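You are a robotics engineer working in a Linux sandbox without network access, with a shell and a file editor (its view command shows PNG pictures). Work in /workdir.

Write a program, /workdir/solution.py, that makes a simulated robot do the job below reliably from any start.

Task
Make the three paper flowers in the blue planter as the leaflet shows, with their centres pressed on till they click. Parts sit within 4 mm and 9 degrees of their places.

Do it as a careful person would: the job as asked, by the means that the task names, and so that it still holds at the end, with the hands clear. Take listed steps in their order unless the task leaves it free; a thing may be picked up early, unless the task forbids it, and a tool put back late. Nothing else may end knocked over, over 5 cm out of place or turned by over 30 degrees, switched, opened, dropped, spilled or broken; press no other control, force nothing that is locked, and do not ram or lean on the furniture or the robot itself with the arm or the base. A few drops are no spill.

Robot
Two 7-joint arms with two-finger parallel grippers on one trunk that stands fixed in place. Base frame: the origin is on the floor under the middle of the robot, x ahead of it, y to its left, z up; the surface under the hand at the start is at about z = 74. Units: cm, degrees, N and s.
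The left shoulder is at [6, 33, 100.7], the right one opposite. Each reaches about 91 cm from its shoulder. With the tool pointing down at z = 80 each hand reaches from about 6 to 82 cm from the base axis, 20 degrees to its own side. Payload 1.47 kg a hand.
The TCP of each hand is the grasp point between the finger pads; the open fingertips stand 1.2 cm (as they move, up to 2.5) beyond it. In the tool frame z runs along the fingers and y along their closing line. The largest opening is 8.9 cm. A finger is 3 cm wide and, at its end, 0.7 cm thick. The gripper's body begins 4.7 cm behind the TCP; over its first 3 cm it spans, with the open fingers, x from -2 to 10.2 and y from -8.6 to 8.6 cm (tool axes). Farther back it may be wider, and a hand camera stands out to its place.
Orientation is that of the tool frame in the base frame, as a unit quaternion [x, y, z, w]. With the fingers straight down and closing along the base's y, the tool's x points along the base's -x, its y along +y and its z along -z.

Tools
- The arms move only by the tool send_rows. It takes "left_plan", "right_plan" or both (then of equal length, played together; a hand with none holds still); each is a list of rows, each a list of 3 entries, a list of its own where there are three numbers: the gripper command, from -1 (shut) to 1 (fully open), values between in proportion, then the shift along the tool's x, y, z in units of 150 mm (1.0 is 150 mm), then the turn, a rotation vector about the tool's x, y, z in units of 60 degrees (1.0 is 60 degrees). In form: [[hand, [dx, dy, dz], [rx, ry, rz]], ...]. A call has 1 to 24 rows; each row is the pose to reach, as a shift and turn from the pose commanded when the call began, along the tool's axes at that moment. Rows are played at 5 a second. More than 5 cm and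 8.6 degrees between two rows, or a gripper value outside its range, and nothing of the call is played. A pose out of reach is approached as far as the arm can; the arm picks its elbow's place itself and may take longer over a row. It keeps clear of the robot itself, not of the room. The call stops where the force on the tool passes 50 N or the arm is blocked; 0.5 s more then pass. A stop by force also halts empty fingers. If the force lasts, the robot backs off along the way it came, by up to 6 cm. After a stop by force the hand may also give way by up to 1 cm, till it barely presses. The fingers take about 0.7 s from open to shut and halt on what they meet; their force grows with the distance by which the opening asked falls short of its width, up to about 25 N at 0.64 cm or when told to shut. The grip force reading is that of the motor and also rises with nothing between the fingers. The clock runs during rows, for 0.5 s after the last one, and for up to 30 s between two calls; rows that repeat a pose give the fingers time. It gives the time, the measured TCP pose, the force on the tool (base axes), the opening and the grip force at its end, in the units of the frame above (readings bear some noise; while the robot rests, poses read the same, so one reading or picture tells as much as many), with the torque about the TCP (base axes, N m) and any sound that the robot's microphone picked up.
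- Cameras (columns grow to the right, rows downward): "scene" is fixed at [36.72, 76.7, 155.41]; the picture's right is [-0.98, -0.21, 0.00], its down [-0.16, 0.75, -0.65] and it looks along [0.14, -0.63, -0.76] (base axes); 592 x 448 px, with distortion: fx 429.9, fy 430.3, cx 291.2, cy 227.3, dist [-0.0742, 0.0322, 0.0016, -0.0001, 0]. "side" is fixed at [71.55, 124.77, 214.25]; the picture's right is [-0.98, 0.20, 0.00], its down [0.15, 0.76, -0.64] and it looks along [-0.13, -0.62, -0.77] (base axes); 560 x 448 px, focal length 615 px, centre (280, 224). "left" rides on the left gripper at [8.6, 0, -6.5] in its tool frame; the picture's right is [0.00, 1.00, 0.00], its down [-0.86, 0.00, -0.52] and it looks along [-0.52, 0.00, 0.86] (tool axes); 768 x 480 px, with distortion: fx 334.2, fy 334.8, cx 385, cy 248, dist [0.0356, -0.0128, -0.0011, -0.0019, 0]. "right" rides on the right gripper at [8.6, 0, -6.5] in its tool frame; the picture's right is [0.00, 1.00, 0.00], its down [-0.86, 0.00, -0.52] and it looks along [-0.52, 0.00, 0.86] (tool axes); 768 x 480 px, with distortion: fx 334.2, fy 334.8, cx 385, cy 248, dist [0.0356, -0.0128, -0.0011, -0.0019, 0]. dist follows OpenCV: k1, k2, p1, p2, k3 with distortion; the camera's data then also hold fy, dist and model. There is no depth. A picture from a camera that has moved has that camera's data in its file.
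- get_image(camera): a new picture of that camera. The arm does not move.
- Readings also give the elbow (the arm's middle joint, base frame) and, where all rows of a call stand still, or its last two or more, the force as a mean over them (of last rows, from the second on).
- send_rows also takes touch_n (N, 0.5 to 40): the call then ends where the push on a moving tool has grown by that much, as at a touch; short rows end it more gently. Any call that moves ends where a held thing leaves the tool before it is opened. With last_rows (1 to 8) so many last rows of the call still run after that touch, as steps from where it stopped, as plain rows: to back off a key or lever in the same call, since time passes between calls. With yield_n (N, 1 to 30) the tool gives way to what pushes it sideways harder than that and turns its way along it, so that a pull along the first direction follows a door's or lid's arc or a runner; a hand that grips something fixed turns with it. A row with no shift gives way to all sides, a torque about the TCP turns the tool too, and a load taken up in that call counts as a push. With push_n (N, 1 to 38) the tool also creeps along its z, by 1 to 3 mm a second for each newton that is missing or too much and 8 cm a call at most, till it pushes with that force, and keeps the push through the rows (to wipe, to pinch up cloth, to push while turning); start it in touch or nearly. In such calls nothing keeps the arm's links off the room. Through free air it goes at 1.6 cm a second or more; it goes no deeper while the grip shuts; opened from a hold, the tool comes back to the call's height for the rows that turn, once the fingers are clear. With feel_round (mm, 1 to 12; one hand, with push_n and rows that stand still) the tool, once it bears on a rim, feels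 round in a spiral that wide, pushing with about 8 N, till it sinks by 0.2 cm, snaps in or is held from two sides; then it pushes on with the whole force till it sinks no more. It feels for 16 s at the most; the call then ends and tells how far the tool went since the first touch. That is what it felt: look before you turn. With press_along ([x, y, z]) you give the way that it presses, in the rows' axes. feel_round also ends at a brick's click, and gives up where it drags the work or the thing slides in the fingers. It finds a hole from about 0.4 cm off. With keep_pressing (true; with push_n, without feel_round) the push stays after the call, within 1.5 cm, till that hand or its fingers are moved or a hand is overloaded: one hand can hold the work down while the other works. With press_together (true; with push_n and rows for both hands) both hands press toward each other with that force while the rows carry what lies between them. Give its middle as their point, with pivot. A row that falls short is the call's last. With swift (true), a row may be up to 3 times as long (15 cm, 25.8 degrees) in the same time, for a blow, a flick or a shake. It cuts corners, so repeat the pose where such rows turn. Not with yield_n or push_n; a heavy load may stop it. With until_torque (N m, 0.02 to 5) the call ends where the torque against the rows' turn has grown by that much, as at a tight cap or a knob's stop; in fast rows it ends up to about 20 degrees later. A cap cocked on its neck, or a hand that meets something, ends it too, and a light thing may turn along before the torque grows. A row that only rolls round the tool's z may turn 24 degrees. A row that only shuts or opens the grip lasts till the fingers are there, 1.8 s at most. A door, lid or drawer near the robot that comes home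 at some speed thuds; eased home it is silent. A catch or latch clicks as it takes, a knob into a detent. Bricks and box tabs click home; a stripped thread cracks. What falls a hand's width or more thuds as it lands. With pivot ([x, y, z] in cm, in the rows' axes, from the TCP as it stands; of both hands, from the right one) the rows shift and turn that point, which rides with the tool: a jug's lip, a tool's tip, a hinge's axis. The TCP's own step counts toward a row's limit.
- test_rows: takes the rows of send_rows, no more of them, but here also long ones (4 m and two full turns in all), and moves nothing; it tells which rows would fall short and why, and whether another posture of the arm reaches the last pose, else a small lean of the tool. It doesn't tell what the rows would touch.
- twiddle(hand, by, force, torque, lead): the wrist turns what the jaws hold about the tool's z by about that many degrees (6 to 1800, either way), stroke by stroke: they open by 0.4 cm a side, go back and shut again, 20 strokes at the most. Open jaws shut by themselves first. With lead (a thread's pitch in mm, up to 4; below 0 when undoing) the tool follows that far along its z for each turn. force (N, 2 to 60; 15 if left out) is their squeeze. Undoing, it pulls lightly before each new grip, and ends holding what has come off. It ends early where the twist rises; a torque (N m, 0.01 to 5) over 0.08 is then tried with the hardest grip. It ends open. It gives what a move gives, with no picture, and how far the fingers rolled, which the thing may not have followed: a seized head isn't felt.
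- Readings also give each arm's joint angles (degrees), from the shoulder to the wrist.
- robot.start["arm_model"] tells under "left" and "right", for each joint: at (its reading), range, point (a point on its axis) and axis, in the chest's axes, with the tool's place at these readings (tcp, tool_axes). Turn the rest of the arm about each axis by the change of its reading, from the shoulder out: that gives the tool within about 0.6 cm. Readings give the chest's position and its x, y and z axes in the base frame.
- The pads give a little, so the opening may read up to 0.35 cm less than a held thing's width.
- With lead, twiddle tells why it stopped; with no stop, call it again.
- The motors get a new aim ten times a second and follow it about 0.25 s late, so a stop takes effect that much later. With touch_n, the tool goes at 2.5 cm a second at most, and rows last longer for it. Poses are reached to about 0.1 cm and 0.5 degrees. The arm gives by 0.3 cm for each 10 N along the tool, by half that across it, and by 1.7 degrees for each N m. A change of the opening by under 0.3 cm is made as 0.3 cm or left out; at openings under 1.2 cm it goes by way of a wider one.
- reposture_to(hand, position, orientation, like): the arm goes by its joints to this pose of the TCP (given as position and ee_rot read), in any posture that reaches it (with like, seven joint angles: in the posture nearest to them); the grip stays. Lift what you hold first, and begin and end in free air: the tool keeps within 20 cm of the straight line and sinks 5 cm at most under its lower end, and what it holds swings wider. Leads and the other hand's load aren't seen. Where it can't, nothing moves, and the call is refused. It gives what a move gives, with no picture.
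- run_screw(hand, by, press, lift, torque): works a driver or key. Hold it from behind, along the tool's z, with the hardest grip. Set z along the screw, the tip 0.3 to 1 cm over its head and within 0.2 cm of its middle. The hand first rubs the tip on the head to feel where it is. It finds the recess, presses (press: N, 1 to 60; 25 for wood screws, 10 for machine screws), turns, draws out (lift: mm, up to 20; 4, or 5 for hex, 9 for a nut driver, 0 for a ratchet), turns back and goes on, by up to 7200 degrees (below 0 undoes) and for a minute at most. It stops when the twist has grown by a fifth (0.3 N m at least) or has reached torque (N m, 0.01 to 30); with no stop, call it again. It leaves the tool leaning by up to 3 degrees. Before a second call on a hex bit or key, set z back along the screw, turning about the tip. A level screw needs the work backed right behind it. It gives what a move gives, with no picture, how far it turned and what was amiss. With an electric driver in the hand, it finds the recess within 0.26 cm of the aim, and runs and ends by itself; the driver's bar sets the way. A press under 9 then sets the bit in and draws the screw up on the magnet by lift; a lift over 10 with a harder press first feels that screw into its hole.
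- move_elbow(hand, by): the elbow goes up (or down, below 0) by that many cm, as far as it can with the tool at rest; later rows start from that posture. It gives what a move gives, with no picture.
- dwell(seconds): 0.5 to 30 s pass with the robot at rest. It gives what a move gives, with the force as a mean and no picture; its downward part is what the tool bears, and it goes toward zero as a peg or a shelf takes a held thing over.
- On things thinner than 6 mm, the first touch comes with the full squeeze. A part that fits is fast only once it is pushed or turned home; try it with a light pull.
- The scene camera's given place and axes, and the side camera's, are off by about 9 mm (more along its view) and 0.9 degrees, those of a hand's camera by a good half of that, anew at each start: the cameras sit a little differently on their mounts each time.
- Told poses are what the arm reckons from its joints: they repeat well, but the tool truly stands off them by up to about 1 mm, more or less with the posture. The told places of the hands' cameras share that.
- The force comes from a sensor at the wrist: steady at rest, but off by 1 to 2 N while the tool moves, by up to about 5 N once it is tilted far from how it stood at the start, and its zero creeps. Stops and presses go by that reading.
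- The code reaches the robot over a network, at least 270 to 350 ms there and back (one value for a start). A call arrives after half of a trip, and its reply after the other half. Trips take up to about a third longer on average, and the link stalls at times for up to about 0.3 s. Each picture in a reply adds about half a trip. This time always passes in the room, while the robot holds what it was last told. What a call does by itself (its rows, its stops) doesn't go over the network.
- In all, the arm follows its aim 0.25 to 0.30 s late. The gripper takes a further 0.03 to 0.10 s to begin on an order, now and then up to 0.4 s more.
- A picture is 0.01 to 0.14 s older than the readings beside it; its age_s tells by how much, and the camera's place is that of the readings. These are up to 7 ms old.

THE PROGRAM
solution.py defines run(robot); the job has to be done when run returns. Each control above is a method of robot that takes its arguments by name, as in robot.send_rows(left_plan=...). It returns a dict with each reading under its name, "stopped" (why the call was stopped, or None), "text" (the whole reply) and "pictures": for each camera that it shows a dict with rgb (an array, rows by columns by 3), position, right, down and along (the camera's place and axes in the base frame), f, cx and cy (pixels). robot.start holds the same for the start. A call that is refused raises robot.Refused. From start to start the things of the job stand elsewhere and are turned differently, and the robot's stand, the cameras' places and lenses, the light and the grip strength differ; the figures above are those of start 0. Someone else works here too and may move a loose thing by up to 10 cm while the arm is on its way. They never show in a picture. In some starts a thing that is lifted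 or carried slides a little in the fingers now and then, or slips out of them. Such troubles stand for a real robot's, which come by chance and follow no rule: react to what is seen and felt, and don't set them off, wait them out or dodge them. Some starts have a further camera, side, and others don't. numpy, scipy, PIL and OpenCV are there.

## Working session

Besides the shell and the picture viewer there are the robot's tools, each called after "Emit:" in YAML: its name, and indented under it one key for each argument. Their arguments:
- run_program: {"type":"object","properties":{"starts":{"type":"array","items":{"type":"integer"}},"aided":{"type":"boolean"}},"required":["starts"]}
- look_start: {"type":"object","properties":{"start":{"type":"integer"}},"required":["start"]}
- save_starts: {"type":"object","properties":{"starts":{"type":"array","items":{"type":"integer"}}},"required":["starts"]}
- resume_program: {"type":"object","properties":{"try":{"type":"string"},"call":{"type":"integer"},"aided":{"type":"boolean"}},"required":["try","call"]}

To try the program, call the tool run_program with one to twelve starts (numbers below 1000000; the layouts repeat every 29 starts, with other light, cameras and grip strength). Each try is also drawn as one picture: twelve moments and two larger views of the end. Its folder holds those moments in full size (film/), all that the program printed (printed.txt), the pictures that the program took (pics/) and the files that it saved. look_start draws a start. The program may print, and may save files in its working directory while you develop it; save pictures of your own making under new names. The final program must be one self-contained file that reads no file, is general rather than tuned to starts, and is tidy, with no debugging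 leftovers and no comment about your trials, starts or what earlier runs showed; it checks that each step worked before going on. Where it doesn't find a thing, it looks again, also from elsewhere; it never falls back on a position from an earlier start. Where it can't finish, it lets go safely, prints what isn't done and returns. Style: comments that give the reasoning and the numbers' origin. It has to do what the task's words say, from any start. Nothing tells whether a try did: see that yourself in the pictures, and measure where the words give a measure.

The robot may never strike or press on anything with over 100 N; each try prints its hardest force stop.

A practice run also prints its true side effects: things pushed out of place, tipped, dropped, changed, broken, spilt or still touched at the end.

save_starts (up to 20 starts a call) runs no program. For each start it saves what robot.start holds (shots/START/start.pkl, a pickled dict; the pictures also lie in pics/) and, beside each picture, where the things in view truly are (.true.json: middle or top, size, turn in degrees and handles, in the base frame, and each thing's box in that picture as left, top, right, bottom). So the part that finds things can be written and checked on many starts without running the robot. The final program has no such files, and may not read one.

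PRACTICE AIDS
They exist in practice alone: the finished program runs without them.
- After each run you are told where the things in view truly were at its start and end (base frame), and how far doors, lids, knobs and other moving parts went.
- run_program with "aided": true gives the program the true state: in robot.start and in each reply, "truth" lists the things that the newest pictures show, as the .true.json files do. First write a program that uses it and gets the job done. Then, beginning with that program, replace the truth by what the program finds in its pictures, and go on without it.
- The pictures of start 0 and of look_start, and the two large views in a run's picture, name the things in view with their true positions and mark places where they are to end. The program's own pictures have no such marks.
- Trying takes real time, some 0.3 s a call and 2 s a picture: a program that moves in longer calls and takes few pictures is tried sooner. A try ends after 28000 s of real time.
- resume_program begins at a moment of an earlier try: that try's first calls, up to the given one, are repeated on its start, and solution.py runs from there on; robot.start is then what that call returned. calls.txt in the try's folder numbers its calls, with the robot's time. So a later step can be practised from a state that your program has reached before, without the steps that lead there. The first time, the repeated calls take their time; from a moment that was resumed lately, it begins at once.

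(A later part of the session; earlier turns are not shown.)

```bash
cd /workdir/w; sed -n 255,300p src/g_grasp.py; sed -n 1,228p src/h_job.py
```

```text
        others = np.vstack([self.room] + [other.cloud for other in self.things if other is not thing])
        others = others[others[:, 2] < top[2] + 5, :2]
        outwards = sorted(circle(1, 0, 12), key=lambda way: -sum(
            min(norm(others - (top + way * far)[:2], axis=1).min(), 9) for far in (1.5, 3, 4.5)))[:3]
        clouds, options = {arm: self.cloud(arm, [thing]) for arm in self.arms}, []
        leans = itertools.product(self.arms, range(0, 360, 10), (15, 0, -15, -35), (0, 33, -33, 48, -48))
        for arm, yaw, pitch, roll in leans:
            axes = leaning(yaw, pitch) @ rotation([roll, 0, 0])
            tip = -np.sign(np.round(axes[2], 3)) * (1.3, 0.6, 0) + UP * fingertip(0)   # the end that is lowest
            pose = frame(top + 0.2 * outwards[0] - axes @ tip, axes)
            if (joints := arm.solve(pose)) is not None:
                options.append((clearance(arm, pose, joints, 0, clouds[arm]) - max(0, BENT - joints[3]) / 30, arm, pose))
        options = sorted(options, key=lambda option: -option[0])[:20]
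        for far, (room, arm, pose), way in itertools.product((4.0, 2.0), options, outwards):
            shifts = (far / 2 * way + 2 * UP, 0.7 * UP, 0, far * way)
            poses = [shifted(pose, shift) for shift in shifts]
            if self.strain(arm, poses, 0, clouds[arm], least=np.clip(0.7 * room, 0.25, SNUG)) < np.inf \
                    and Route(arm, clouds[arm]).leads_out(poses[0]):
                return arm, poses
        raise Trouble(f"no way to get at the {thing}")

    def clearing(self, arm):
        """The tool pose at which to lay the load down: on the bare strip of table before the boards,
        which both arms reach from all sides, and as far from other things as may be."""
        thing, hold = arm.load, arm.hold
        pitch = resting_pitch(thing.kind, hold)[0]
        ends = np.vstack([apply(hold, thing.kind.points), corners(*finger_boxes(arm.gap)[0])])
        body = np.vstack([corners(*box) for box in HAND])   # if this would touch first, the load is let go a little higher
        cloud, options = self.cloud(arm), []
        for spot in grid([35.0, 38.0], np.arange(-24, 25, 4.0), [TABLE]).reshape(-1, 3):
            free = norm(cloud[cloud[:, 2] < TABLE + 20, :2] - spot[:2], axis=1).min()
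            for yaw in range(0, 360, 30) if free > max(thing.kind.span, thing.kind.height / 3) + 2 else ():
                axes = leaning(yaw, pitch)
                pose = frame(spot - axes @ apply(hold, thing.kind.middle) * [1, 1, 0] - (ends @ axes[2]).min() * UP, axes)
                pose[2, 3] = max(pose[2, 3], TABLE + BOARD + 1.0 - (body @ axes[2]).min())
                poses = [pose, shifted(pose, 6 * UP)]
                cost = self.strain(arm, poses, opening_for(thing.kind), cloud, load=(thing.kind, hold))
                if thing.kind in STEMS:   # with its tip towards this arm's side, the same arm can take it to stand it up
                    cost += 6 * (1 - arm.side * (axes @ hold[:3, 2])[1])
                options.append((cost + max(0, 14 - free) + abs(spot[1]) / 15 + norm(spot - thing.middle) / 20, pose))
        cost, pose = min(options, key=lambda option: option[0], default=(np.inf, None))
        if cost == np.inf:
            raise Trouble(f"no room to lay down the {thing}")
        return pose


# ---------------------------------------------------------------- the job

# How far a part in the fingers may be off: along the jaws, across them and along its axis, and about these.
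FIRM = np.array([0.1, 0.08, 0.04, 0.2, 0.3, 3.0])
SLID = np.array([0.5, 0.3, 0.3, 1, 6, 16.0])
NOISE = 25.0   # so much of a fit's cost may come from the blur and grain of a picture
PLANTED = np.array([0.15, 0.15, 0.15, 2, 2, 6.0])   # a stem may lean in its hole by 2.6 degrees
# From this depth on a part is past the last rim that it can land on, and falls home if it is let go.
THREADED = {SHORT: 1.0, TALL: 1.0, LEAF: TIP + 0.7, LARGE: 0.7, SMALL: 0.7, CENTRE: 0.3}
TOUCH = 3.0   # just over the 1 to 2 N by which the force reading is off while the tool moves
DELICATE = 4.0   # the squeeze on petals: paper buckles under the 25 N of shut jaws, and slips out of 3 N
# Where to try when a part lands on a rim: a sunflower spiral, as a bore takes its stem from only 0.6 mm off.
PECKS = [apply(spin(137.5 * i), (0.05 * np.sqrt(i), 0, 0)) for i in range(8)]


class Job(Planner):
    """The handling itself, and the order in which it is done."""

    def check_hold(self, arm):
        """See that the load is still in the fingers, and measure how it sits there. One picture tells
        little of a tilt, so the part counts as sitting as it was grasped unless it has plainly slid."""
        self.check_grip(arm)
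        thing, view = arm.load, self.look(arm)
        believed, jaws = view.tool @ arm.grasped, view.tool[:3, 1]
        across = np.cross(jaws, believed[:3, 2]) / norm(np.cross(jaws, believed[:3, 2]))
        axes = np.column_stack([across, np.cross(believed[:3, 2], across), believed[:3, 2]])
        joint = frame(apply(believed, waist(thing.kind)), axes)
        # A stem can slide a long way through the fingers, down to its tip.
        slides = range(6) if thing.kind in STEMS else () if thing.kind is CENTRE else (0,)
        guesses = [(0, FIRM)] + [(slid, SLID) for slid in slides]
        best = np.inf
        for slid, spread in guesses:
            thing.pose = believed @ frame(-UP * slid)
            if best > NOISE and self.refine(thing, [view], spread, joint):
                cost = thing.cost if spread is FIRM else 2 * thing.cost + NOISE   # a looser fit always gains a little
                if cost < best:
                    best, arm.hold = cost, inverse(view.tool) @ thing.pose
                    arm.grasped = arm.grasped if spread is FIRM else arm.hold
        thing.pose = arm.pose @ arm.hold
        if best == np.inf:
            raise Trouble(f"the {thing} is not seen in the fingers")

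    def rise(self, arm, height, step=1.0):
        """Go straight up, as far as the arm reaches."""
        for part in (1, 0.75, 0.5, 0.25):
            joints = arm.solve(shifted(arm.pose, UP * height * part))
            if joints is not None and joints[3] > min(arm.joints[3] - 3, BENT):
                return arm.move(shifted(arm.pose, UP * height * part), step)

    def let_go(self, arm, height):
        thing, arm.load = arm.load, None
        arm.grip(max(opening_for(thing.kind), arm.gap + 0.6))
        self.rise(arm, height)

    def take(self, thing, arm, yaw, pitch):
        """Go down on a part that has just been located, and shut the fingers on it."""
        kind, pose = thing.kind, grasp_pose(thing, yaw, pitch)
        # The petals of a ring that is askew or on edge leave its hub open only along its axis.
        way = thing.pose[:3, 2] if kind in RINGS and by_top(thing) and thing.tilt > ASKEW else UP
        over = 1.3 * way * [1, 1, 0] + UP * self.headroom(thing, pose)
        self.travel(arm, shifted(pose, over))
        before, view = thing.middle, self.look(arm)
        found = self.refine(thing, [view], np.array([0.3, 0.3, 0.02, 0.3, 0.3, 1.0]), frame(before))
        hidden = self.shown(thing, view) < 0.1   # by the fingers, as it is from over some grasps
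        if not (found or hidden) or norm(thing.middle - before) > 0.5:
            raise Trouble(f"the {thing} is no longer where it was")
        pose = grasp_pose(thing, yaw, pitch)
        arm.move(shifted(pose, over - 0.5 * UP))
        if not arm.line(shifted(pose, 1.3 * way), 0.4, touch_n=TOUCH)["stopped"]:
            arm.line(pose, 0.1, touch_n=2.0)
        # The pads must overlap the hub by 1.5 mm at least.
        if (arm.pose - pose)[:3, 3] @ way < (1.0 if kind in STEMS else kind.height - PINCH[kind] - 0.15):
            arm.grip(0)
            if abs(arm.gap - 2 * kind.radius) < 0.3:
                arm.load = thing
                arm.hold = arm.grasped = squared(kind, inverse(arm.pose) @ thing.pose)
                return
            arm.grip(opening_for(kind))
        arm.move(shifted(arm.pose, 1.3 * way), 0.4)
        arm.move(shifted(pose, over), 1.0)
        raise Trouble(f"the fingers did not get hold of the {thing}")

    def examine(self, arm, thing, axes):
        """Locate a loose part from near. If it is gone, see whether the same pictures show it elsewhere."""
        views = self.stereo(arm, thing, axes)
        found = self.locate(thing, views)
        doubtful = not found or thing.misfit > 0.1 or thing.kind is CENTRE or thing.failed or upturned(thing)
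        if doubtful and not thing.sunk:   # it may lie another way up
            found = self.make_out(thing, views)
        if not found:
            self.forget(thing)
            self.find_parts(views)
            raise Trouble(f"the {thing} is no longer where it was")

    def fetch(self, thing, along, grasp):
        """Look closely at a part and pick it up. Returns the grasp that was used."""
        try:
            for _ in range(3):
                before, planned = thing.pose, grasp
                grasp.arm.grip(opening_for(thing.kind))
                self.examine(grasp.arm, thing, leaning(grasp.yaw, 0))
                grasp = self.choose(thing, along, [grasp.arm] if norm(thing.pose - before) < 0.5 else None)
                if grasp is None:
                    raise Trouble(f"no way to take hold of the {thing}")
                if grasp.arm is planned.arm and abs(wrap(grasp.yaw - planned.yaw)) < 50:
                    break
            self.take(thing, grasp.arm, grasp.yaw, grasp.pitch)
        except Trouble:
            thing.failed.append(leaning(planned.yaw, planned.pitch))
            raise
        sunk, thing.sunk, thing.failed = thing.sunk, 0.0, []
        self.rise(grasp.arm, sunk + 3.0, 0.6)
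        self.check_hold(grasp.arm)
        return grasp

    def lay_down(self, arm):
        """Put the load on the table by touch, as it may hang lower than it is thought to."""
        thing, pose = arm.load, self.clearing(arm)
        self.travel(arm, shifted(pose, 5 * UP))
        if not arm.line(shifted(pose, 1.2 * UP), 0.3, touch_n=TOUCH)["stopped"]:
            arm.line(shifted(pose, -0.3 * UP), 0.1, touch_n=2.0)
        self.let_go(arm, 7)
        self.examine(arm, thing, pose[:3, :3])

    def pivot(self, along):
        """The point about which a stem leans in its hole."""
        return self.hole(along) - UP * HOLE_DEPTH / 2

    def measure(self, thing, views, heights=()):
        """Fit a mounted part on its seat, at these heights over it and where it was last known, and in other turns if
        need be. A fit counts only if a part on a stem can be so: nearly level, over the hole, and not below its seat."""
        kind, before, seat, fits = thing.kind, thing.pose, self.seat(thing.kind, thing.flower), []
        heights = [0] + [height for height in (*heights, self.errors(thing)[0]) if height > 0.5]
        for turn in range(0, 360 // kind.folds, 15) if kind.folds else [0]:
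            for height in heights:
                thing.pose = frame(seat[:3, 3] + UP * height) @ spin(heading(before[:, 0]) + turn)
                if self.refine(thing, views, PLANTED, frame(self.pivot(thing.flower))):
                    over, beside, _ = self.errors(thing)
                    fits += [(thing.misfit, thing.pose)] * bool(thing.tilt < 15 and over > -0.6 and beside < 0.9)
            if any(found[0] < MISFIT / 3 for found in fits):
                break
        thing.misfit, thing.pose = min(fits, key=lambda found: found[0], default=(1.0, before))
        return bool(fits)

    def verify(self, arm, thing, axes):
        """Measure a mounted part, looking again from elsewhere if the first pictures do not show it."""
        return any(self.measure(thing, views) for views in itertools.islice(self.sightings(arm, thing, axes), 3))

    def inspect(self, arm, thing, axes):
        """Measure the top part of a flower. If it is not there, either it or the planter has gone elsewhere."""
        if not self.verify(arm, thing, axes):
            if not self.follow_planter(arm):
                self.forget(thing)
            raise Trouble(f"the {thing} is not where it should be")

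    def find_way_in(self, arm, along, axes):
        """Measure a flower as it stands. Returns the point where the next part enters, and the stem's direction."""
        flower, hole = self.flower(along), self.hole(along)
        if not flower:
            for views in itertools.islice(self.sightings(arm, Thing(HOLE, "dark", frame(hole)), axes), 2):
                found = [point for view in views if (point := find_hole(view, hole)) is not None]
                if found:
                    return np.mean(found, axis=0), UP
            self.follow_planter(arm)
            raise Trouble("the hole is not where it was")
        top = flower[0] if flower[-1].kind is LEAF else flower[-1]   # the leaves sit too low to tell the lean
        if top is flower[-1] or not self.verify(arm, top, axes):
            self.inspect(arm, flower[-1], axes)
        axis = top.pose[:3, 2] if top.kind in STEMS else top.middle - self.pivot(along)
        axis = axis / norm(axis)
        height = self.seat(flower[0].kind, along)[2, 3] + flower[0].kind.height
        return top.middle + axis * (height - top.middle[2]), axis

    def slide(self, arm, start, axis, depth):
        """Lower the load along the stem's axis, gently where it may land. Returns how far below start it got."""
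        def gone():
            return (start[:3, 3] - arm.load.pose[:3, 3]) @ axis

        # It may land as it enters, on the shoulder below the tip, and on its seat.
        stages = [(0.5, 0.1, TOUCH), (depth - 0.7, 0.3, TOUCH), (depth + 0.3, 0.1, TOUCH)]
        if arm.load.kind is LEAF:   # a firmer push takes it over the shoulder's very edge
            stages[1:1] = [(TIP - 0.5, 0.3, TOUCH), (TIP + 0.8, 0.1, 2 * TOUCH)]
        arm.move(shifted(start, -axis * gone()) @ inverse(arm.hold), 0.3)
        for end, step, force in stages:
            goal = shifted(start, -axis * end) @ inverse(arm.hold)
            if end > gone() + 0.05 and arm.line(goal, step, touch_n=force)["stopped"]:
                break
        self.check_grip(arm)
        return gone()

    def insert(self, arm, start, axis, depth):
        """Feel the load down to its seat. Where it lands short, lift it a little and try beside."""
        arm.clicked = arm.load.clicked
        for offset in PECKS:
            if self.slide(arm, shifted(start, offset), axis, depth) > THREADED[arm.load.kind]:
                return True
            arm.move(shifted(arm.pose, 0.4 * axis), 0.2)
        arm.move(shifted(start, 2.5 * axis) @ inverse(arm.hold), 0.6)
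        return False

    def release(self, arm, along):
        """Leave the load on its flower."""
        thing = arm.load
        thing.flower, thing.clicked, thing.sunk = along, arm.clicked, HOLE_DEPTH * (thing.kind in STEMS)
        self.let_go(arm, self.headroom(thing, arm.pose))

    def mount(self, arm, along, known):
        """Bring the load over its flower, slide it on, and let go. False if it cannot be done in this hold.
        known is the way in, if this arm has measured it already."""
        thing, depth = arm.load, self.way_in(arm.load.kind, along)
        for way in (known, None, None, None):
            berths = list(self.berths(arm, thing, arm.hold, along))
            if not berths:
                return False
            seat = min(berths, key=lambda berth: berth[0])[1]
            entry, axis = way or self.find_way_in(arm, along, (seat @ inverse(arm.hold))[:3, :3])
            start = frame(entry, tipped(axis) @ seat[:3, :3])
            self.travel(arm, shifted(start, hover(thing.kind) * axis) @ inverse(arm.hold))
            self.check_hold(arm)
            if arm.line(shifted(start, 0.8 * axis) @ inverse(arm.hold), 0.4, touch_n=TOUCH)["stopped"]:
                arm.move(shifted(arm.pose, 0.8 * axis), 0.4)   # the load hangs lower than it seemed to
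            self.check_hold(arm)
            if self.insert(arm, start, axis, depth):
                self.release(arm, along)
                return True
        return False

    def errors(self, thing):
```

```bash
cd /workdir/w; cat src/d_arm.py src/e_motion.py
```

```text
# ---------------------------------------------------------------- arms

FULL_GAP = 8.9
WRIST_BEHIND = 24.7   # from the TCP back to the sixth joint, by the arm model
REACH = 64.7          # shoulder to wrist: 64.9 at full stretch
BENT = 46.0           # with the elbow straighter than this the arm moves badly, so that is a last resort
PACE = 1.3            # cm a row: a stop comes 0.3 s late, and a blow at this pace stays well under 100 N
NEAREST = 27.0        # nearer than this the forearm folds on to the upper arm


class Arm:
    """One arm with its gripper and camera. Poses are where the camera says that the tool is."""

    def __init__(self, robot, name, readings):
        self.robot, self.name, self.readings = robot, name, readings
        self.side = 1 if name == "left" else -1
        model = robot.start["arm_model"][name]
        chest = frame(readings["chest position"], np.array(readings["chest axes"]).T)
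        self.zero = np.array(model["at"])
        self.limits = np.array(model["range"]) + [6, -6]
        self.pivots = apply(chest, model["point"])
        self.axes = np.array(model["axis"]) @ chest[:3, :3].T
        self.axes /= norm(self.axes, axis=1, keepdims=True)
        self.tool = rigid(chest @ frame(model["tcp"], np.array(model["tool_axes"]).T))
        self.limits[5, 0] = 10        # at 0 the wrist's first and last joints line up, and it turns wildly
        self.shoulder = self.pivots[0]
        self.camera_in_tool = CAMERA_IN_TOOL   # as it is told
        self.mount = np.eye(4)        # the camera's true place, seen from its told one
        self.offset = np.zeros(3)     # takes this arm's measurements into the frame of both
        self.error = np.eye(4)        # the tool by the camera less the tool by the joints, up to 2.5 mm
        self.table_colour = None
        self.opening = self.gap
        self.load = None              # the thing in the fingers
        self.hold = None              # its pose in the tool frame
        self.grasped = None           # the same as it was when taken, or after it last slid
        self.clicked = False          # whether a snap has been heard since this was last reset
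        self.view = View(robot.start["pictures"][name], self)   # the newest picture

    @property
    def joints(self):
        return np.array(self.readings[self.name + "_joint angles"], float)

    @property
    def gap(self):
        return float(self.readings[self.name + "_finger_gap"])

    @property
    def squeeze(self):
        return float(self.readings[self.name + "_grasp_force"])

    @property
    def told(self):
        axes = Rotation.from_quat(self.readings[self.name + "_ee_rot"]).as_matrix()
        return frame(self.readings[self.name + "_position"], axes)

    @property
    def pose(self):
        told = self.told
        return frame(told[:3, 3] + self.error[:3, 3], told[:3, :3] @ self.error[:3, :3])

    def forward(self, joints):
        """The tool's pose, and each joint's point and axis."""
        axes, point = np.eye(3), np.zeros(3)
        pivots, hinges = np.empty((7, 3)), np.empty((7, 3))
        for i, turn in enumerate(self.axes * (joints - self.zero)[:, None]):
            pivots[i], hinges[i] = axes @ self.pivots[i] + point, axes @ self.axes[i]
            axes = axes @ rotation(turn)
            point = pivots[i] - axes @ self.pivots[i]
        return frame(point, axes) @ self.tool, pivots, hinges

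    def solve(self, pose):
        """Joint angles for a pose, or None. The spare freedom keeps the third and fifth joints near
        zero: the elbow then stands over the line from shoulder to wrist, not out in the room."""
        wrist = pose[:3, 3] - WRIST_BEHIND * pose[:3, 2] - self.shoulder
        if norm(wrist) > REACH + 8:   # the sixth joint lies 7.6 beside the tool's axis
            return None
        joints = np.array([-self.side * heading(wrist), 15, 0, 85, 0, 70, 0])
        now, _, hinges = self.forward(joints)
        rest = now[:3, :3].T @ pose[:3, :3]
        roll = heading([rest[0, 0] + rest[1, 1], rest[1, 0] - rest[0, 1]])
        joints[6] = roll * np.sign(hinges[6] @ now[:3, 2])
        dislike = np.array([0, 0, 16, 0, 1, 0, 0])
        for _ in range(25):
            now, pivots, hinges = self.forward(joints)
            miss = np.r_[pose[:3, 3] - now[:3, 3], 20 * np.radians(turn_of(pose[:3, :3] @ now[:3, :3].T))]
            if np.abs(miss).max() < 0.05:
                joints[6] = wrap(joints[6])
                inside = np.all((joints > self.limits[:, 0]) & (joints < self.limits[:, 1]))
                return joints if inside and NEAREST < norm(pivots[5] - self.shoulder) < REACH else None
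            jacobian = np.vstack([np.cross(hinges, now[:3, 3] - pivots).T, 20 * hinges.T])
            left, gains, right = np.linalg.svd(jacobian)
            step = np.degrees((miss @ left * gains / (gains ** 2 + 0.3)) @ right[:6])
            spare = right[6]
            step -= 0.7 * spare * (spare @ (dislike * (joints + step))) / (spare @ (dislike * spare) + 0.05)
            joints += step * min(1, 25 / np.abs(step).max())
            joints[3] = max(joints[3], 12)
        return None

    def call(self, control, **arguments):
        try:
            reply = getattr(self.robot, control)(**arguments)
        except self.robot.Refused as refusal:
            raise Trouble(f"{control} was refused: {refusal}") from None
        self.readings.update(reply)
        self.clicked |= "snap" in str(reply.get("heard"))
        if self.load:
            self.load.pose = self.pose @ self.hold
        return reply

    def send(self, poses, **options):
        back = inverse(self.pose)
        command = float(np.clip(2 * self.opening / FULL_GAP - 1, -1, 1))
        rows = [[command, ((back @ pose)[:3, 3] / 15).tolist(), (turn_of(back @ pose) / 60).tolist()] for pose in poses]
        return self.call("send_rows", **{self.name + "_plan": rows}, **options)

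    def line(self, goal, step=PACE, **options):
        """Go straight to a pose; the reply says whether something stopped the tool."""
        while True:
            start = self.pose
            way = inverse(start) @ goal
            count = int(max(norm(way[:3, 3]) / step, norm(turn_of(way)) / 4)) + 1
            reply = self.send([between(start, goal, (i + 1) / count) for i in range(min(count, 24))], **options)
            if count <= 24 or reply["stopped"]:
                return reply

    def move(self, goal, step=PACE):
        """Go straight to a pose through what should be free air. Rows count from the pose last
        aimed at, which after a push is not where the tool is; a second go makes up for that."""
        for allowed in (0.4, 1.0):
            stopped = self.line(goal, step)["stopped"]
            if stopped:
                raise Trouble(f"the {self.name} arm was stopped: {stopped}")
            if norm(self.pose[:3, 3] - goal[:3, 3]) < allowed:
                return
        raise Trouble(f"the {self.name} arm fell short")

    def swing(self, goal, joints, splits=2):
        """Go by the joints, as long runs of rows would let the elbow drift. The robot refuses
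        very wide swings, which are then made in halves; False if it refuses these too."""
        axes = Rotation.from_matrix(goal[:3, :3] @ self.error[:3, :3].T)
        try:
            reply = self.call("reposture_to", hand=self.name, position=(goal[:3, 3] - self.error[:3, 3]).tolist(),
                              orientation=axes.as_quat().tolist(), like=joints.tolist())
        except Trouble:
            halfway = (self.joints + joints) / 2
            return splits > 0 and self.swing(self.forward(halfway)[0], halfway, splits - 1) \
                and self.swing(goal, joints, splits - 1)
        if reply["stopped"]:
            raise Trouble(f"the {self.name} arm was stopped: {reply['stopped']}")
        return True

    def grip(self, opening):
        self.opening = opening
        self.send([self.pose] * 2)

    def look(self):
        self.view = View(self.call("get_image", camera=self.name)["pictures"][self.name], self)
        self.trust(self.view)
        return self.view

    def trust(self, view):
        """The camera's place agrees with the pictures better than the told pose of the tool does."""
        told, seen = view.told_tool, view.tool
        self.error = frame(seen[:3, 3] - told[:3, 3], told[:3, :3].T @ seen[:3, :3])
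        if self.load:
            self.load.pose = seen @ self.hold


# ---------------------------------------------------------------- moving among things

# The rest of the hand as boxes in the tool frame, +y half: the body in three steps, the box on
# its back, the camera and the camera's stalk. Measured in the fixed cameras' pictures.
HAND = [((-2.3, 0, -8), (2.3, 5.2, -4.7)), ((-3.0, 0, -11.5), (3.0, 5.2, -8)),
        ((-3.8, 0, -16), (3.8, 5.2, -11.5)), ((-5.5, 0, -12), (-3.2, 1.8, -8)),
        ((7.2, 0, -10), (11.3, 2.2, -5.8)), ((3.5, 0, -13.5), (8.5, 1.2, -8.5))]
LINK_RADII = np.array([9.0, 8.0, 8.0, 7.0, 5.5])
ROOMY = 2.5   # clearance for moves by the joints, whose path is known only to about 1 cm


def links(pose, pivots, hinges):
    """The arm as a chain of points: shoulder, elbow, both ends of the forearm, and down the wrist."""
    forearm = hinges[4] * (hinges[4] @ (pivots[5] - pivots[3]))
    return np.vstack([pivots[0], pivots[3], pivots[5] - forearm, pivots[5], apply(pose, [(0, 0, -25), (0, 0, -19)])])


def box_distance(points, boxes):
    low, high = np.array(boxes, float).transpose(1, 0, 2)
    outside = np.maximum(np.maximum(low - points[:, None], points[:, None] - high), 0)
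    return np.sqrt((outside ** 2).sum(-1).min(initial=1e4))


def clearance(arm, pose, joints, gap, cloud, mate=None, load=None):
    """How far the arm, hand and load (kind, pose in the tool) stay from a cloud of points and the table.
    The points of mate, the flower that is being worked on, do not count against pads and load."""
    boxes = finger_boxes(gap) + HAND
    back = inverse(pose)

    def near(points):
        local = apply(back, points)
        local = local[norm(local - [1, 0, -5], axis=1) < 19]
        local[:, 1] = np.abs(local[:, 1])
        return local

    room = box_distance(near(cloud), boxes)
    if mate is not None:   # it is centred between the fingers, so less room will do
        room = min(room, box_distance(near(mate), boxes[2:]) + 0.7)
    lowest = np.array(boxes[2:], float).mean(1) @ (pose[2, :3] * [1, 0, 1]) + pose[2, 3] - np.array(
        [np.abs(pose[2, :3]) @ [(b[0] - a[0]) / 2, b[1], (b[2] - a[2]) / 2] for a, b in boxes[2:]])
    room = min(room, lowest.min() - TABLE - BOARD)
    if load:
        kind, hold = load
        local = apply(inverse(pose @ hold), cloud) - UP * kind.height / 2
        beside = np.maximum(norm(local[:, :2], axis=1) - kind.span, 0)
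        room = min(room, np.hypot(beside, np.maximum(np.abs(local[:, 2]) - kind.height / 2, 0)).min())
    chain = links(*arm.forward(joints))
    for start, end, radius in zip(chain, chain[1:], LINK_RADII):
        way, points = end - start, cloud - start
        along = np.clip(points @ way / (way @ way), 0, 1)
        room = min(room, np.sqrt(((points - along[:, None] * way) ** 2).sum(1).min()) - radius)
    return min(room, (chain[2:, 2] - LINK_RADII[1:]).min() - TABLE - BOARD)


def arm_cloud(arm, joints):
    """An arm at rest, as points that the other arm must keep clear of."""
    pose, *hinges = arm.forward(joints)
    chain = links(pose, *hinges)
    ball = lathe((0.7, -0.7), (1, 0), (0.7, 0.7))[::3]
    skin = [start + (end - start) * part + ball * radius for start, end, radius in zip(chain, chain[1:], LINK_RADII)
            for part in np.linspace(0, 1, int(norm(end - start) / 7) + 2)]
    hand = np.vstack([corners(*box) * [1, side, 1] for box in finger_boxes(arm.gap) + HAND for side in (1, -1)])
    return np.vstack(skin + [apply(pose, hand)])


class Route:
    """Plans one arm's way among fixed points, with the opening and the load that it has now."""

    def __init__(self, arm, cloud, margin=ROOMY):
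        self.arm, self.cloud, self.margin = arm, cloud, margin
        self.load = (arm.load.kind, arm.hold) if arm.load else None

    def room(self, pose, joints):
        """Clearance, counting the table and the pegs on the boards against fingertips and load too."""
        ends = apply(pose, corners(*finger_boxes(self.arm.gap)[0]) * [1, 0, 1])
        if self.load:
            ends = np.vstack([ends, apply(pose @ self.load[1], self.load[0].points)])
        return min(clearance(self.arm, pose, joints, self.arm.gap, self.cloud, load=self.load),
                   ends[:, 2].min() - TABLE - BOARD)

    def roomy(self, pose, least):
        joints = self.arm.solve(pose)
        return joints is not None and joints[3] > BENT and self.room(pose, joints) > least

    def ladder(self, pose, joints, retreat=False):
        """Roomy places (pose, joints, corners of the way there) on the way up from a pose. The way bends where
        the reach ends or something overhangs, towards the shoulder if it can; in a retreat it does so at once."""
        least = min(self.room(pose, joints) - 0.3, 1.0)
        inwards = heading(self.arm.shoulder - pose[:3, 3])
        bends = [np.zeros(3)] + [apply(spin(inwards + turn), (far, 0, 0))
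                                 for turn in (0, 180, 45, -45, 90, -90, 135, -135) for far in (1.5, 3)]
        bends = bends[2:3] * retreat + bends
        rungs, way, last = [], [pose], None
        for _ in range(10):
            if self.room(pose, joints) > self.margin:
                rungs.append((pose, joints, way))
            for bend in bends:
                higher = shifted(pose, 3 * UP + bend)
                solved = self.arm.solve(higher)
                if solved is not None and solved[3] > min(joints[3], BENT) and self.room(higher, solved) > least:
                    pose, joints, way, last = higher, solved, way[:-1 if bend is last else None] + [higher], bend
                    break
            else:
                break
        return rungs

    def leads_out(self, pose):
        """Whether there is a way up from a pose to the free air over the flowers."""
        return any(rung[0][2, 3] > TABLE + 12 for rung in self.ladder(pose, self.arm.solve(pose)))

    def free(self, start, end):
        """Whether the way by the joints is roomy, and sags less than the 5 cm that the robot allows."""
        count = int(np.abs((end[1] - start[1]) * [1, 1, 0.7, 0.8, 0.5, 0.5, 0.25]).max() / 3) + 2
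        floor = min(start[0][2, 3], end[0][2, 3]) - 4
        for part in sorted(np.arange(1, count) / count, key=lambda part: abs(part - 0.5)):
            joints = start[1] + (end[1] - start[1]) * part
            pose = self.arm.forward(joints)[0]
            if pose[2, 3] < floor or self.room(pose, joints) < self.margin:
                return False
        return True

    def straight(self, goal):
        """Whether a nearby pose can be reached on a straight line, in the posture that the arm has."""
        start, joints = self.arm.pose, self.arm.joints
        way = inverse(start) @ goal
        length, turn = norm(way[:3, 3]), norm(turn_of(way))
        if length > 22 or turn > 35:
            return False
        least = np.clip(self.room(start, joints) - 0.3, 0.3, 1.0)
        for part in np.linspace(0, 1, int(length / 1.5 + turn / 8) + 2)[1:]:
            pose, before = between(start, goal, part), joints
            joints = self.arm.solve(pose)
            if joints is None or np.abs(joints - before).max() > 30 or self.room(pose, joints) < least:
                return False
        return True

    def plan(self, goal, start=None):
        """The lowest pair of rungs, over the start (pose, joints) and over the goal, with a free way between."""
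        joints = self.arm.solve(goal)
        if joints is None or self.room(goal, joints) < -0.3:
            return None
        for retreat in (False, True):
            pairs = itertools.product(enumerate(self.ladder(*(start or (self.arm.pose, self.arm.joints)), retreat)),
                                      enumerate(self.ladder(goal, joints, retreat)))
            for (_, first), (_, last) in sorted(pairs, key=lambda pair: pair[0][0] + pair[1][0]):
                if self.free(first, last):
                    return first, last
        return None

    def follow(self, goal):
        """Go to the goal; False if there is no way."""
        if self.straight(goal):
            self.arm.move(goal)
            return True
        for _ in range(4):
            plan = self.plan(goal)
            if plan is None:
                return False
            start, end = plan
            if len(start[2]) == 1:
                if not self.arm.swing(*end[:2]):
                    return False
                for pose in end[2][-2::-1]:
                    self.arm.move(pose)
                return True
            for pose in start[2][1:]:   # then plan again, from the posture that the arm has chosen
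                self.arm.move(pose)
        return False
```

```bash
cd /workdir/w; cat src/f_bench.py
```

```text
# ---------------------------------------------------------------- the table and what is on it

KIT = {(SHORT, "green"): 2, (TALL, "green"): 1, (LEAF, "green"): 3, (LARGE, "pink"): 2, (LARGE, "purple"): 1,
       (SMALL, "white"): 2, (SMALL, "orange"): 1, (CENTRE, "yellow"): 3}

# How far a thing may be from where it is expected: along its x, y, z, and about them.
ROUGH = np.array([1, 1, 1, 25, 25, 25.0])
LOOSE = np.array([0.5, 0.5, 0.3, 5, 5, 10.0])
STANDING = np.array([0.5, 0.5, 0.05, 0.5, 0.5, 1.0])
LEVEL = np.array([0.7, 0.7, 0.5, 0.1, 0.1, 10.0])
MISFIT = 0.3   # right poses leave a tenth or so of the silhouette unexplained, wrong ones over a third


def aimed(point, axes, sight):
    """The tool pose with these axes that has a point at this place in its camera's frame."""
    return frame(point - axes @ apply(CAMERA_IN_TOOL, sight), axes)


class Bench:
    """What is known of the table, and the means to look at it."""

    def __init__(self, robot):
        readings = dict(robot.start)
        self.arms = [Arm(robot, name, readings) for name in ("right", "left")]
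        self.planter = Thing(PLANTER, "pale blue", np.eye(4))
        self.things = []
        self.surveyed = False
        self.slips = 0
        # Until the table has been seen, the hands stay higher than a stem in its socket.
        self.room = grid(np.arange(48, 100, 3.0), np.arange(-70, 70, 3.0), [TABLE + 19]).reshape(-1, 3)

    def other(self, arm):
        return self.arms[arm is self.arms[0]]

    def home(self, arm):
        """High in front of its own shoulder, out of the other arm's way."""
        return frame((arm.shoulder[0] + 26, arm.shoulder[1] + 2 * arm.side, TABLE + 28), leaning(180, 0))

    def cloud(self, arm, without=(), parked=True):
        """Everything that this arm must not touch, with the other arm at home or where it is now."""
        other = self.other(arm)
        return np.vstack([self.room, arm_cloud(other, other.solve(self.home(other)) if parked else other.joints)]
                         + [thing.cloud for thing in self.things if thing is not arm.load and thing not in without])

    def forget(self, thing):
        self.things.remove(thing)

    def dropped(self, arm):
        """Whether the load is gone. Only then do the fingers shut, or lose their force if they were to pinch lightly."""
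        if arm.load is None or (arm.squeeze > 1 if arm.opening else arm.gap > 0.25):
            return False
        print(f"The {arm.load} slipped from the fingers.")
        self.forget(arm.load)
        self.slips += 1
        arm.load = None
        return True

    def check_grip(self, arm):
        if self.dropped(arm):
            raise Trouble("the hand is empty")

    def park(self, arm):
        """Take an arm home, with less room than usual rather than not at all."""
        if norm(arm.pose - self.home(arm)) > 1:
            cloud = self.cloud(arm, parked=False)
            if not any(Route(arm, cloud, margin).follow(self.home(arm)) for margin in (ROOMY, ROOMY / 2)):
                raise Trouble(f"no way home for the {arm.name} arm")

    def reach(self, arm, goal):
        """Bring an arm to a pose, by way of its home if need be; False if there is no way."""
        self.park(self.other(arm))
        route, home = Route(arm, self.cloud(arm)), self.home(arm)
        there = route.follow(goal)
        if not there and route.plan(goal, (home, arm.solve(home))):
            self.park(arm)
            there = route.follow(goal)
        self.check_grip(arm)
        return there

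    def travel(self, arm, goal):
        if not self.reach(arm, goal):
            raise Trouble(f"no free way for the {arm.name} arm")

    def look(self, arm):
        """Take a picture for the work in hand. If it shows wood where the planter's top should be, nothing
        near the planter is safe to do. The beige band on its sides rules out a test of the whole box."""
        view = arm.look()
        top = apply(self.planter.pose, grid(np.arange(-11.5, 12), np.linspace(-2.2, 2.2, 6), [PLANTER.height])[:, :, 0])
        wood = view.bare * view.unhidden(self.hiders(self.planter, view))
        if view.sample(wood, view.project(top), cv2.INTER_NEAREST).mean() > 0.07:
            self.follow_planter(arm)
            raise Trouble("the planter is not where it was")
        return view

    def visit(self, arm, choices):
        """For each list of poses, take a picture from the first one that the arm can get to."""
        route, views = Route(arm, self.cloud(arm)), []
        for poses in choices:
            if any(route.roomy(pose, ROOMY) and self.reach(arm, pose) for pose in poses):
                views.append(arm.look())
        return views

    def far_side(self, arm, point):
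        """The yaw that puts the camera on the side away from the shoulder, the middle of the wrist's range."""
        return heading(point - arm.shoulder) + 180

    def overview(self, arm, shift=0):
        """Pictures straight down from 38 cm, each 85 cm wide, over this arm's half of the table.
        The last is from home: it shows the near edge, which the fingers hide in the others."""
        points = [np.array([x + shift, (y + shift) * arm.side, TABLE + 27])
                  for x, y in ((48, 8), (72, 14), (70, 38), (54, 46), (46, 30))]
        return self.visit(arm, [[frame(point + lift * UP, leaning(self.far_side(arm, point), pitch))
                                 for lift in (0, 4) for pitch in (-35, -25, -45)] for point in points] + [[self.home(arm)]])

    def circle_planter(self, arm):
        """Seven pictures of the planter's holes, with the hand turned in as different ways as it can be."""
        route, top = Route(arm, self.cloud(arm)), self.hole(0)
        poses = []
        for turn, pitch in itertools.product(range(-135, 136, 15), (-55, -30, -5)):
            axes = leaning(self.far_side(arm, top) + turn, pitch)
            choices = (aimed(top, axes, (0, -0.2 * distance, distance)) for distance in (27, 31, 35, 39))
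            poses += [(turn, pose) for pose in itertools.islice((p for p in choices if route.roomy(p, ROOMY)), 1)]
        chosen = poses[:1]
        while len(chosen) < min(7, len(poses)):
            chosen.append(max(poses, key=lambda new: min(norm(new[1][:3, :3] - old[:3, :3]) for _, old in chosen)))
        return self.visit(arm, [[pose] for _, pose in sorted(chosen, key=lambda choice: choice[0])])

    def shown(self, thing, view):
        """The share of a thing that is in a view and hidden by nothing known."""
        pixels = view.project(apply(thing.pose, thing.kind.marks))
        return view.sample(view.unhidden(self.hiders(thing, view)), pixels[None]).mean()

    def viewpoints(self, arm, thing, axes):
        """Two tool poses with these axes from which a thing shows well from different sides; or none.
        They are 17 cm from it if there is room, as from there the least of it is hidden."""
        route, marks = Route(arm, self.cloud(arm)), apply(thing.pose, thing.kind.marks)
        options, slant = [], 0.55 if thing.kind in STEMS else 0.38   # from straight above, a stem shows little
        for distance in (17, 20, 24, 28, 33):
            for sight in circle(slant * distance, distance, 12):
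                pose = aimed(marks.mean(0), axes, sight)
                shown = self.shown(thing, arm.view.imagined(pose))
                if shown > 0.6 and route.roomy(pose, 1.3):
                    options.append((shown - 0.02 * distance, sight / distance, pose))
            if sum(worth > 0.9 - 0.02 * distance for worth, *_ in options) > 4:
                break
        pairs = [(a[0] + b[0] + min(norm(a[1] - b[1]), 0.7), a[2], b[2])
                 for a, b in itertools.combinations(options, 2) if norm(a[1] - b[1]) > 0.3]
        return max(pairs, key=lambda pair: pair[0], default=())[1:]

    def sightings(self, arm, thing, axes):
        """Pairs of pictures of a thing from above, each from other places. The first is taken by this arm, with
        the hand turned as it will be for the work, if that can be done: the errors of that posture then cancel."""
        yaw = heading(axes[:, 1]) - 90
        turns = (0, 35, -35, 70, -70, 120, -120, 180)
        for arm, pitches in itertools.product((arm, self.other(arm)), ((-35, -15), (-55, 5))):
            for turn, pitch in itertools.product(turns, pitches):
                poses = self.viewpoints(arm, thing, leaning(yaw + turn, pitch))
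                poses = sorted(poses, key=lambda pose: norm(pose - arm.pose))
                views = [self.look(arm) for pose in poses if self.reach(arm, pose)]
                if len(views) == 2:
                    yield views
        raise Trouble(f"no place from which to look at the {thing}")

    def stereo(self, arm, thing, axes):
        return next(self.sightings(arm, thing, axes))

    def hole(self, along):
        return apply(self.planter.pose, (along, 0, PLANTER.height))

    def measure_table_colour(self, arm, views):
        points = grid(np.arange(30, 75.0), np.arange(-45, 45.0), [TABLE])[:, :, 0]
        tones = np.vstack([chroma(view.sample(view.rgb, view.project(points)))
                           [view.sample(view.unhidden(), view.project(points)) > 0] for view in views])
        middle = np.median(tones, axis=0)
        table = (norm(tones[:, :2] - middle[:2], axis=1) < 0.15) & (np.abs(tones[:, 2] - middle[2] + 0.2) < 0.4)
        arm.table_colour = np.median(tones[table], axis=0) * np.float32([1, 1, 1, 0])

    def calibrate(self, arm, views):
        """Bundle adjustment of the camera's mount and the planter's place on the holes seen from all round."""
        # The camera's told place in the tool may lie some millimetres ahead of the nominal one, along its view.
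        # That part of the gap between the two told poses turns with the hand; the rest of it does not.
        terms = np.vstack([np.column_stack([view.told[:3, 2], np.eye(3)]) for view in views])
        gaps = np.concatenate([(view.told @ inverse(CAMERA_IN_TOOL) - view.told_tool)[:3, 3] for view in views])
        arm.camera_in_tool = CAMERA_IN_TOOL @ frame(UP * max(0, np.linalg.lstsq(terms, gaps, rcond=None)[0][0]))
        for _ in range(2):   # the second pass finds the holes that the first, rough mount missed
            found = [(view, along, find_hole(view, self.hole(along))) for view in views for along in HOLES]
            found = [(view, along, view.project(point)) for view, along, point in found if point is not None]
            if len(found) < 10:
                return False
            before = self.planter.pose

            def residual(values):
                arm.mount = frame(values[:3], rotation(values[3:6]))
                arm.offset = UP * values[6]
                self.planter.pose = before @ frame((*values[7:9], 0)) @ spin(values[9])
                misses = [view.project(self.hole(along)) - pixel for view, along, pixel in found]
                return np.concatenate([*misses, values[:6] * 0.4])   # the mount is off by some 6 mm and 0.6 degrees

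            result = least_squares(residual, np.zeros(10), loss="soft_l1", f_scale=0.5)
            misses = residual(result.x)[:-6]
        arm.trust(arm.look())
        return np.percentile(np.abs(misses), 85) < 0.8

    def hiders(self, thing, view):
        """The shapes (kind, pose) that may stand before a thing in a view, or be mistaken for it."""
        return [(other.shape, view.tool @ view.hold if other is view.load else other.pose)
                for other in self.things if other is not thing
                and (other is view.load or other.colour == thing.colour
                     or other.top > thing.top + 0.4 and thing is not view.load)]

    def patches(self, thing, views, margin=0.6, cell=0.06):
        return [Patch(view, thing.shape, thing.colour, thing.pose, self.hiders(thing, view), margin, cell)
                for view in views]

    def best_patches(self, thing, views, count=4, **options):
        """The cut-outs of the views that show the thing wholly and from near."""
        patches = self.patches(thing, [view for view in views if view.frames(thing.middle)], **options)
        worth = []
        for patch in patches:
            drawn = patch.draw(thing.pose)
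            weight = patch.weight + patch.hub
            seen = (patch.seen * weight * cv2.dilate(drawn, disc(0.6 / patch.cell))).sum()
            shown = min((drawn * weight).sum(), 1.3 * seen) / (drawn.sum() + 1) * patch.view.frames(thing.cloud).mean()
            worth.append(shown ** 3 / norm(patch.view.camera[:3, 3] - thing.middle) * (shown > 0.4))
        return [patches[i] for i in np.argsort(worth)[::-1][:count] if worth[i] > 0]

    def make_out(self, thing, views):
        """Find how a roughly placed part lies: flat, askew on some edge, on its side or upside down."""
        kind = thing.kind
        patches = self.best_patches(thing, views, margin=1.6, cell=0.1)
        if len(patches) < 2:
            return False
        middle = frame(thing.middle, thing.pose[:3, :3] if kind in STEMS else rotation(UP * heading(thing.pose[:, 0])))
        ways = [(turn, LEVEL if kind is CENTRE else ROUGH) for turn in ((0, 0, 0), (180, 0, 0))]
        if kind is CENTRE:   # its outline tells too little of a tilt, so it is only tried in the ways it can rest
            ways += [(turn_of(rotation(UP * yaw) @ rotation([90, 0, 0])), LEVEL * [1, 1, 1, 1, 1, 3])
                     for yaw in range(0, 360, 60)]
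        elif kind not in STEMS:
            ways += [(turn, ROUGH) for turn in [(25, 0, 0), (-25, 0, 0), (0, 25, 0), (0, -25, 0)]
                     + [(90, 0, 0), (-90, 0, 0)] * (kind is LEAF)]
        fits = [fit(patches, kind, middle @ frame(axes=rotation(turn)) @ frame(-kind.middle), spread, joint=middle)
                for turn, spread in ways]
        # Most parts stand upright, so another way of lying has to fit clearly better.
        thing.pose = min(fits, key=lambda found: found[1] * (1 if found[0][2, 2] > 0.7 else 1.15))[0]
        return self.locate(thing, [patch.view for patch in patches])

    def refine(self, thing, views, spread, joint=None):
        """Fit a thing to these views; if it is not there, leave it as it was and return False."""
        before = thing.pose
        for margin, cell in ((1.5, 0.12), (0.6, 0.06)):
            patches = self.patches(thing, views, margin, cell)
            thing.pose, thing.cost = fit(patches, thing.kind, before, spread, thing.pose, joint)
        thing.misfit = misfit(patches, thing.pose)
        if thing.misfit > MISFIT:
            thing.pose = before
        return thing.misfit <= MISFIT

    def locate(self, thing, views):
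        """Refine the pose of a part that rests on the table, or of a stem that stands on its board."""
        spread = LEVEL if thing.kind is CENTRE else STANDING if thing.sunk else LOOSE
        found = self.refine(thing, views, spread, frame(thing.middle))
        return found and not (thing.sunk and abs(thing.pose[2, 3] - TABLE - BOARD) > 1)

    def place_planter(self, pose):
        """Set the planter level on the table at this pose, with its flowers."""
        change = frame((*pose[:2, 3], TABLE)) @ spin(heading(pose[:, 0])) @ inverse(self.planter.pose)
        for thing in [self.planter] + [thing for thing in self.things if thing.flower is not None]:
            thing.pose = rigid(change @ thing.pose)

    def find_planter(self, views):
        """Place the planter roughly. Only blue and wood have a vote, as flowers may stand over it. The robot's
        base and the tin are bluish too, so it must be well on the table and, once known, not far from where it was."""
        votes = Map(views, TABLE + PLANTER.height).votes
        blue, wood = votes[NAMES.index("blue")], votes[NAMES.index("wood")]
        for pose in Map.matches(blue / (blue + wood + 0.1), PLANTER, 0.3, 15):
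            if pose[0, 3] > 28 and not (self.things and norm((pose - self.planter.pose)[:3, 3]) > 20):
                self.place_planter(pose @ spin(180 * (pose[:, 0] @ self.planter.pose[:, 0] < 0)))
                return True
        return False

    def follow_planter(self, arm):
        """See whether the planter has been moved, by the outline of its top."""
        before, views = self.planter.pose, self.circle_planter(arm)
        found = self.find_planter(views + self.overview(arm))
        for _ in range(2):   # the flowers that mask it are better placed the second time
            top = Thing(PLANTER.above(PLANTER.height), "blue", self.planter.pose)
            found = found and self.refine(top, views, STANDING * [2, 2, 1, 0.1, 0.1, 5])
            self.place_planter(top.pose)
        if found and np.abs(apply(self.planter.pose, PLANTER.points) - apply(before, PLANTER.points)).max() > 0.3:
            print("The planter has been moved.")
            return True
        self.place_planter(before)
        return False

    def shapes(self, level=TABLE):
        """The known things that could hide a part on this level, or be mistaken for it. Above the
        table, what the part may be lying on is left out, unless it has the colour that is sought."""
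        sought = {colour for kind, colour in KIT if self.missing(kind, colour)}
        return [(thing.shape, thing.pose) for thing in self.things if all(thing is not arm.load for arm in self.arms)
                and (level < TABLE + 3 or thing.top > level + 1 or thing.colour in sought)]

    def find_stems(self, views):
        """Standing stems are the thin columns that are green at every height."""
        green = np.mean([Map(views, TABLE + z, self.shapes()).share("green") for z in (4.5, 6.5, 8.5, 10.5)], axis=0)
        options = []
        for pose in Map.matches(green, Kind("shaft", [circle(0.45, 0)]), 0.4, 5):
            stem = Thing(TALL, "green", shifted(pose, UP * BOARD))
            stem.sunk = SOCKET_HEIGHT
            patches = self.best_patches(stem, views, 6, margin=1.0, cell=0.1)
            fits = []
            for kind in STEMS if len(patches) > 1 else ():
                for patch in patches:
                    patch.shape = kind.above(stem.sunk)
                fits.append((*fit(patches, kind, stem.pose, STANDING), kind))
            options += [(cost / sum(found[1] for found in fits), stem, kind, fitted, patches) for fitted, cost, kind in fits]
        # The stem whose length is plainest gets its name first; a doubtful one takes the name that is left.
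        for doubt, stem, kind, fitted, patches in sorted(options, key=lambda option: option[0]):
            if doubt < 0.6 and stem not in self.things and self.missing(kind, "green"):
                stem.kind, stem.pose = kind, fitted
                if self.locate(stem, [patch.view for patch in patches]):
                    self.things += [stem, Thing(SOCKET, "wood", frame(stem.pose[:3, 3]))]

    def find_fallen_stems(self, views):
        """A stem that lies or leans is a rod of green in space; its collar tells which end is the foot."""
        heights = TABLE + np.arange(0.6, 10, 0.6)
        maps = (Map(views, z, self.shapes(z)) for z in heights)
        green = [(level.share("green") > 0.7) & (level.count > 1) for level in maps]
        blobs = ndimage.label(green, np.ones((3, 3, 3)))[0]
        for label in np.argsort(-np.bincount(blobs.ravel())[1:])[:3] + 1:
            layer, i, j = np.nonzero(blobs == label)
            points = np.column_stack([Map.XY[i, j], heights[layer]])
            axis = np.linalg.svd(points - points.mean(0), full_matrices=False)[2][0]
            along = (points - points.mean(0)) @ axis
            middle = points.mean(0) + axis * (along.min() + along.max()) / 2
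            for kind in sorted(STEMS, key=lambda kind: abs(kind.height - TIP - np.ptp(along))):
                stem = Thing(kind, "green", frame(middle, tipped(axis)) @ frame(-kind.middle))
                if np.ptp(along) > 5 and self.missing(kind, "green") and self.make_out(stem, views):
                    self.things.append(stem)
                    break

    def missing(self, kind, colour):
        return KIT[kind, colour] - sum(thing.kind is kind and thing.colour == colour for thing in self.things)

    def find_flat_parts(self, views, floor, ground):
        """Match the parts' top views on one level. ground marks the cells that a part may lie among."""
        level = Map(views, floor + 0.8, self.shapes(floor + 0.8))
        for kind, colour in KIT:
            if kind in STEMS or not self.missing(kind, colour):
                continue
            for pose in Map.matches(level.share(colour), kind, 0.25, self.missing(kind, colour) + 3):
                around = np.abs(norm(Map.XY - pose[:2, 3], axis=-1) - kind.span - 1.5) < 1
                thing = Thing(kind, colour, shifted(pose, UP * (floor - TABLE)))
                if self.missing(kind, colour) and ground[around].mean() > 0.5 and self.make_out(thing, views):
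                    self.things.append(thing)

    def find_parts(self, views):
        """Add the parts that these views show and that are not yet known."""
        if any(self.missing(kind, "green") for kind in STEMS):
            self.find_stems(views)
        # A part lies on wood or by the planter, unlike the flowers printed on the leaflet.
        near_planter = Map.footprint(PLANTER, self.planter.pose, 5.0)
        self.find_flat_parts(views, TABLE + BOARD / 2, Map.bare(views, TABLE + BOARD / 2) | near_planter)
        # One that was dropped may also lie on the planter, on its leaves or on its petals.
        for floor in np.arange(self.planter.top + 0.5, max(thing.top for thing in self.things) + 1, 2.0):
            if any(self.missing(*part) for part in KIT):
                self.find_flat_parts(views, floor, near_planter)
        if any(self.missing(kind, "green") for kind in STEMS):
            self.find_fallen_stems(views)

    def map_room(self, views):
        """Carve away the space through which some view saw the table. What remains, and is no part
        of the job, is furniture or wall: the leaflet, the tin, the basket, and whatever they hide."""
        levels = np.arange(0.5, 30, 2.5)
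        solid = np.array([~Map.bare(views, TABLE + z) for z in levels])
        for thing in self.things:
            solid[0] &= ~Map.footprint(thing.kind, thing.pose, 3.0 if thing is self.planter else 1.5)
        solid[0] = ndimage.binary_opening(solid[0], disc(1.5 / Map.CELL)) & (Map.XY[..., 0] > 33)
        solid[0] = ndimage.binary_closing(np.pad(solid[0], 9, "edge"), disc(2 / Map.CELL))[9:-9, 9:-9]
        columns = np.cumprod(solid, axis=0)[:, ::5, ::5] > 0
        columns = np.concatenate([columns[:1], columns, *[columns[-1:]] * 12])   # walls go on upwards
        skin = columns & ~ndimage.binary_erosion(columns, border_value=1)
        layer, i, j = np.nonzero(skin)
        self.room = np.column_stack([Map.XY[::5, ::5][i, j], TABLE + levels[0] + 2.5 * layer])

    def survey(self, shift):
        """Look over the table, calibrate both cameras, and find the parts and the furniture."""
        self.things, places = [], []
        views = [view for arm in self.arms for view in [arm.view] + self.overview(arm, shift)]
        for arm in self.arms:
            self.measure_table_colour(arm, [view for view in views if view.arm is arm])
        if not self.find_planter(views):
            raise Trouble("the planter is not in sight")
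        for arm in self.arms[::-1]:
            views += self.circle_planter(arm)
            if not self.calibrate(arm, [view for view in views if view.arm is arm]):
                raise Trouble(f"the {arm.name} camera does not show the planter's holes")
            places.append(self.planter.pose)
        # Each arm stands off its told place by a millimetre or two, yet both must agree at the planter.
        miss, second = (places[0] - places[1])[:3, 3], self.arms[0]
        if norm(miss) > 0.7:
            raise Trouble("the planter has been moved")
        second.offset = second.offset + miss
        second.trust(second.view)
        self.planter.pose = places[0]
        self.things = [self.planter]
        self.find_parts(views)
        for arm in self.arms:
            if any(self.missing(*part) for part in KIT):
                views += self.overview(arm, 5 - shift)
                self.find_parts(views)
        self.map_room(views)
        self.surveyed = True

    def search(self, kind, colour):
        """Look over the table for a part whose place is not known, from somewhere else each time."""
        views = []
        for shift, arm in itertools.product((0, None, 5, -5), self.arms[::-1] if kind in (*STEMS, LARGE) else self.arms):
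            if not self.missing(kind, colour):
                return
            views += self.circle_planter(arm) if shift is None else self.overview(arm, shift)
            self.find_parts(views)
```

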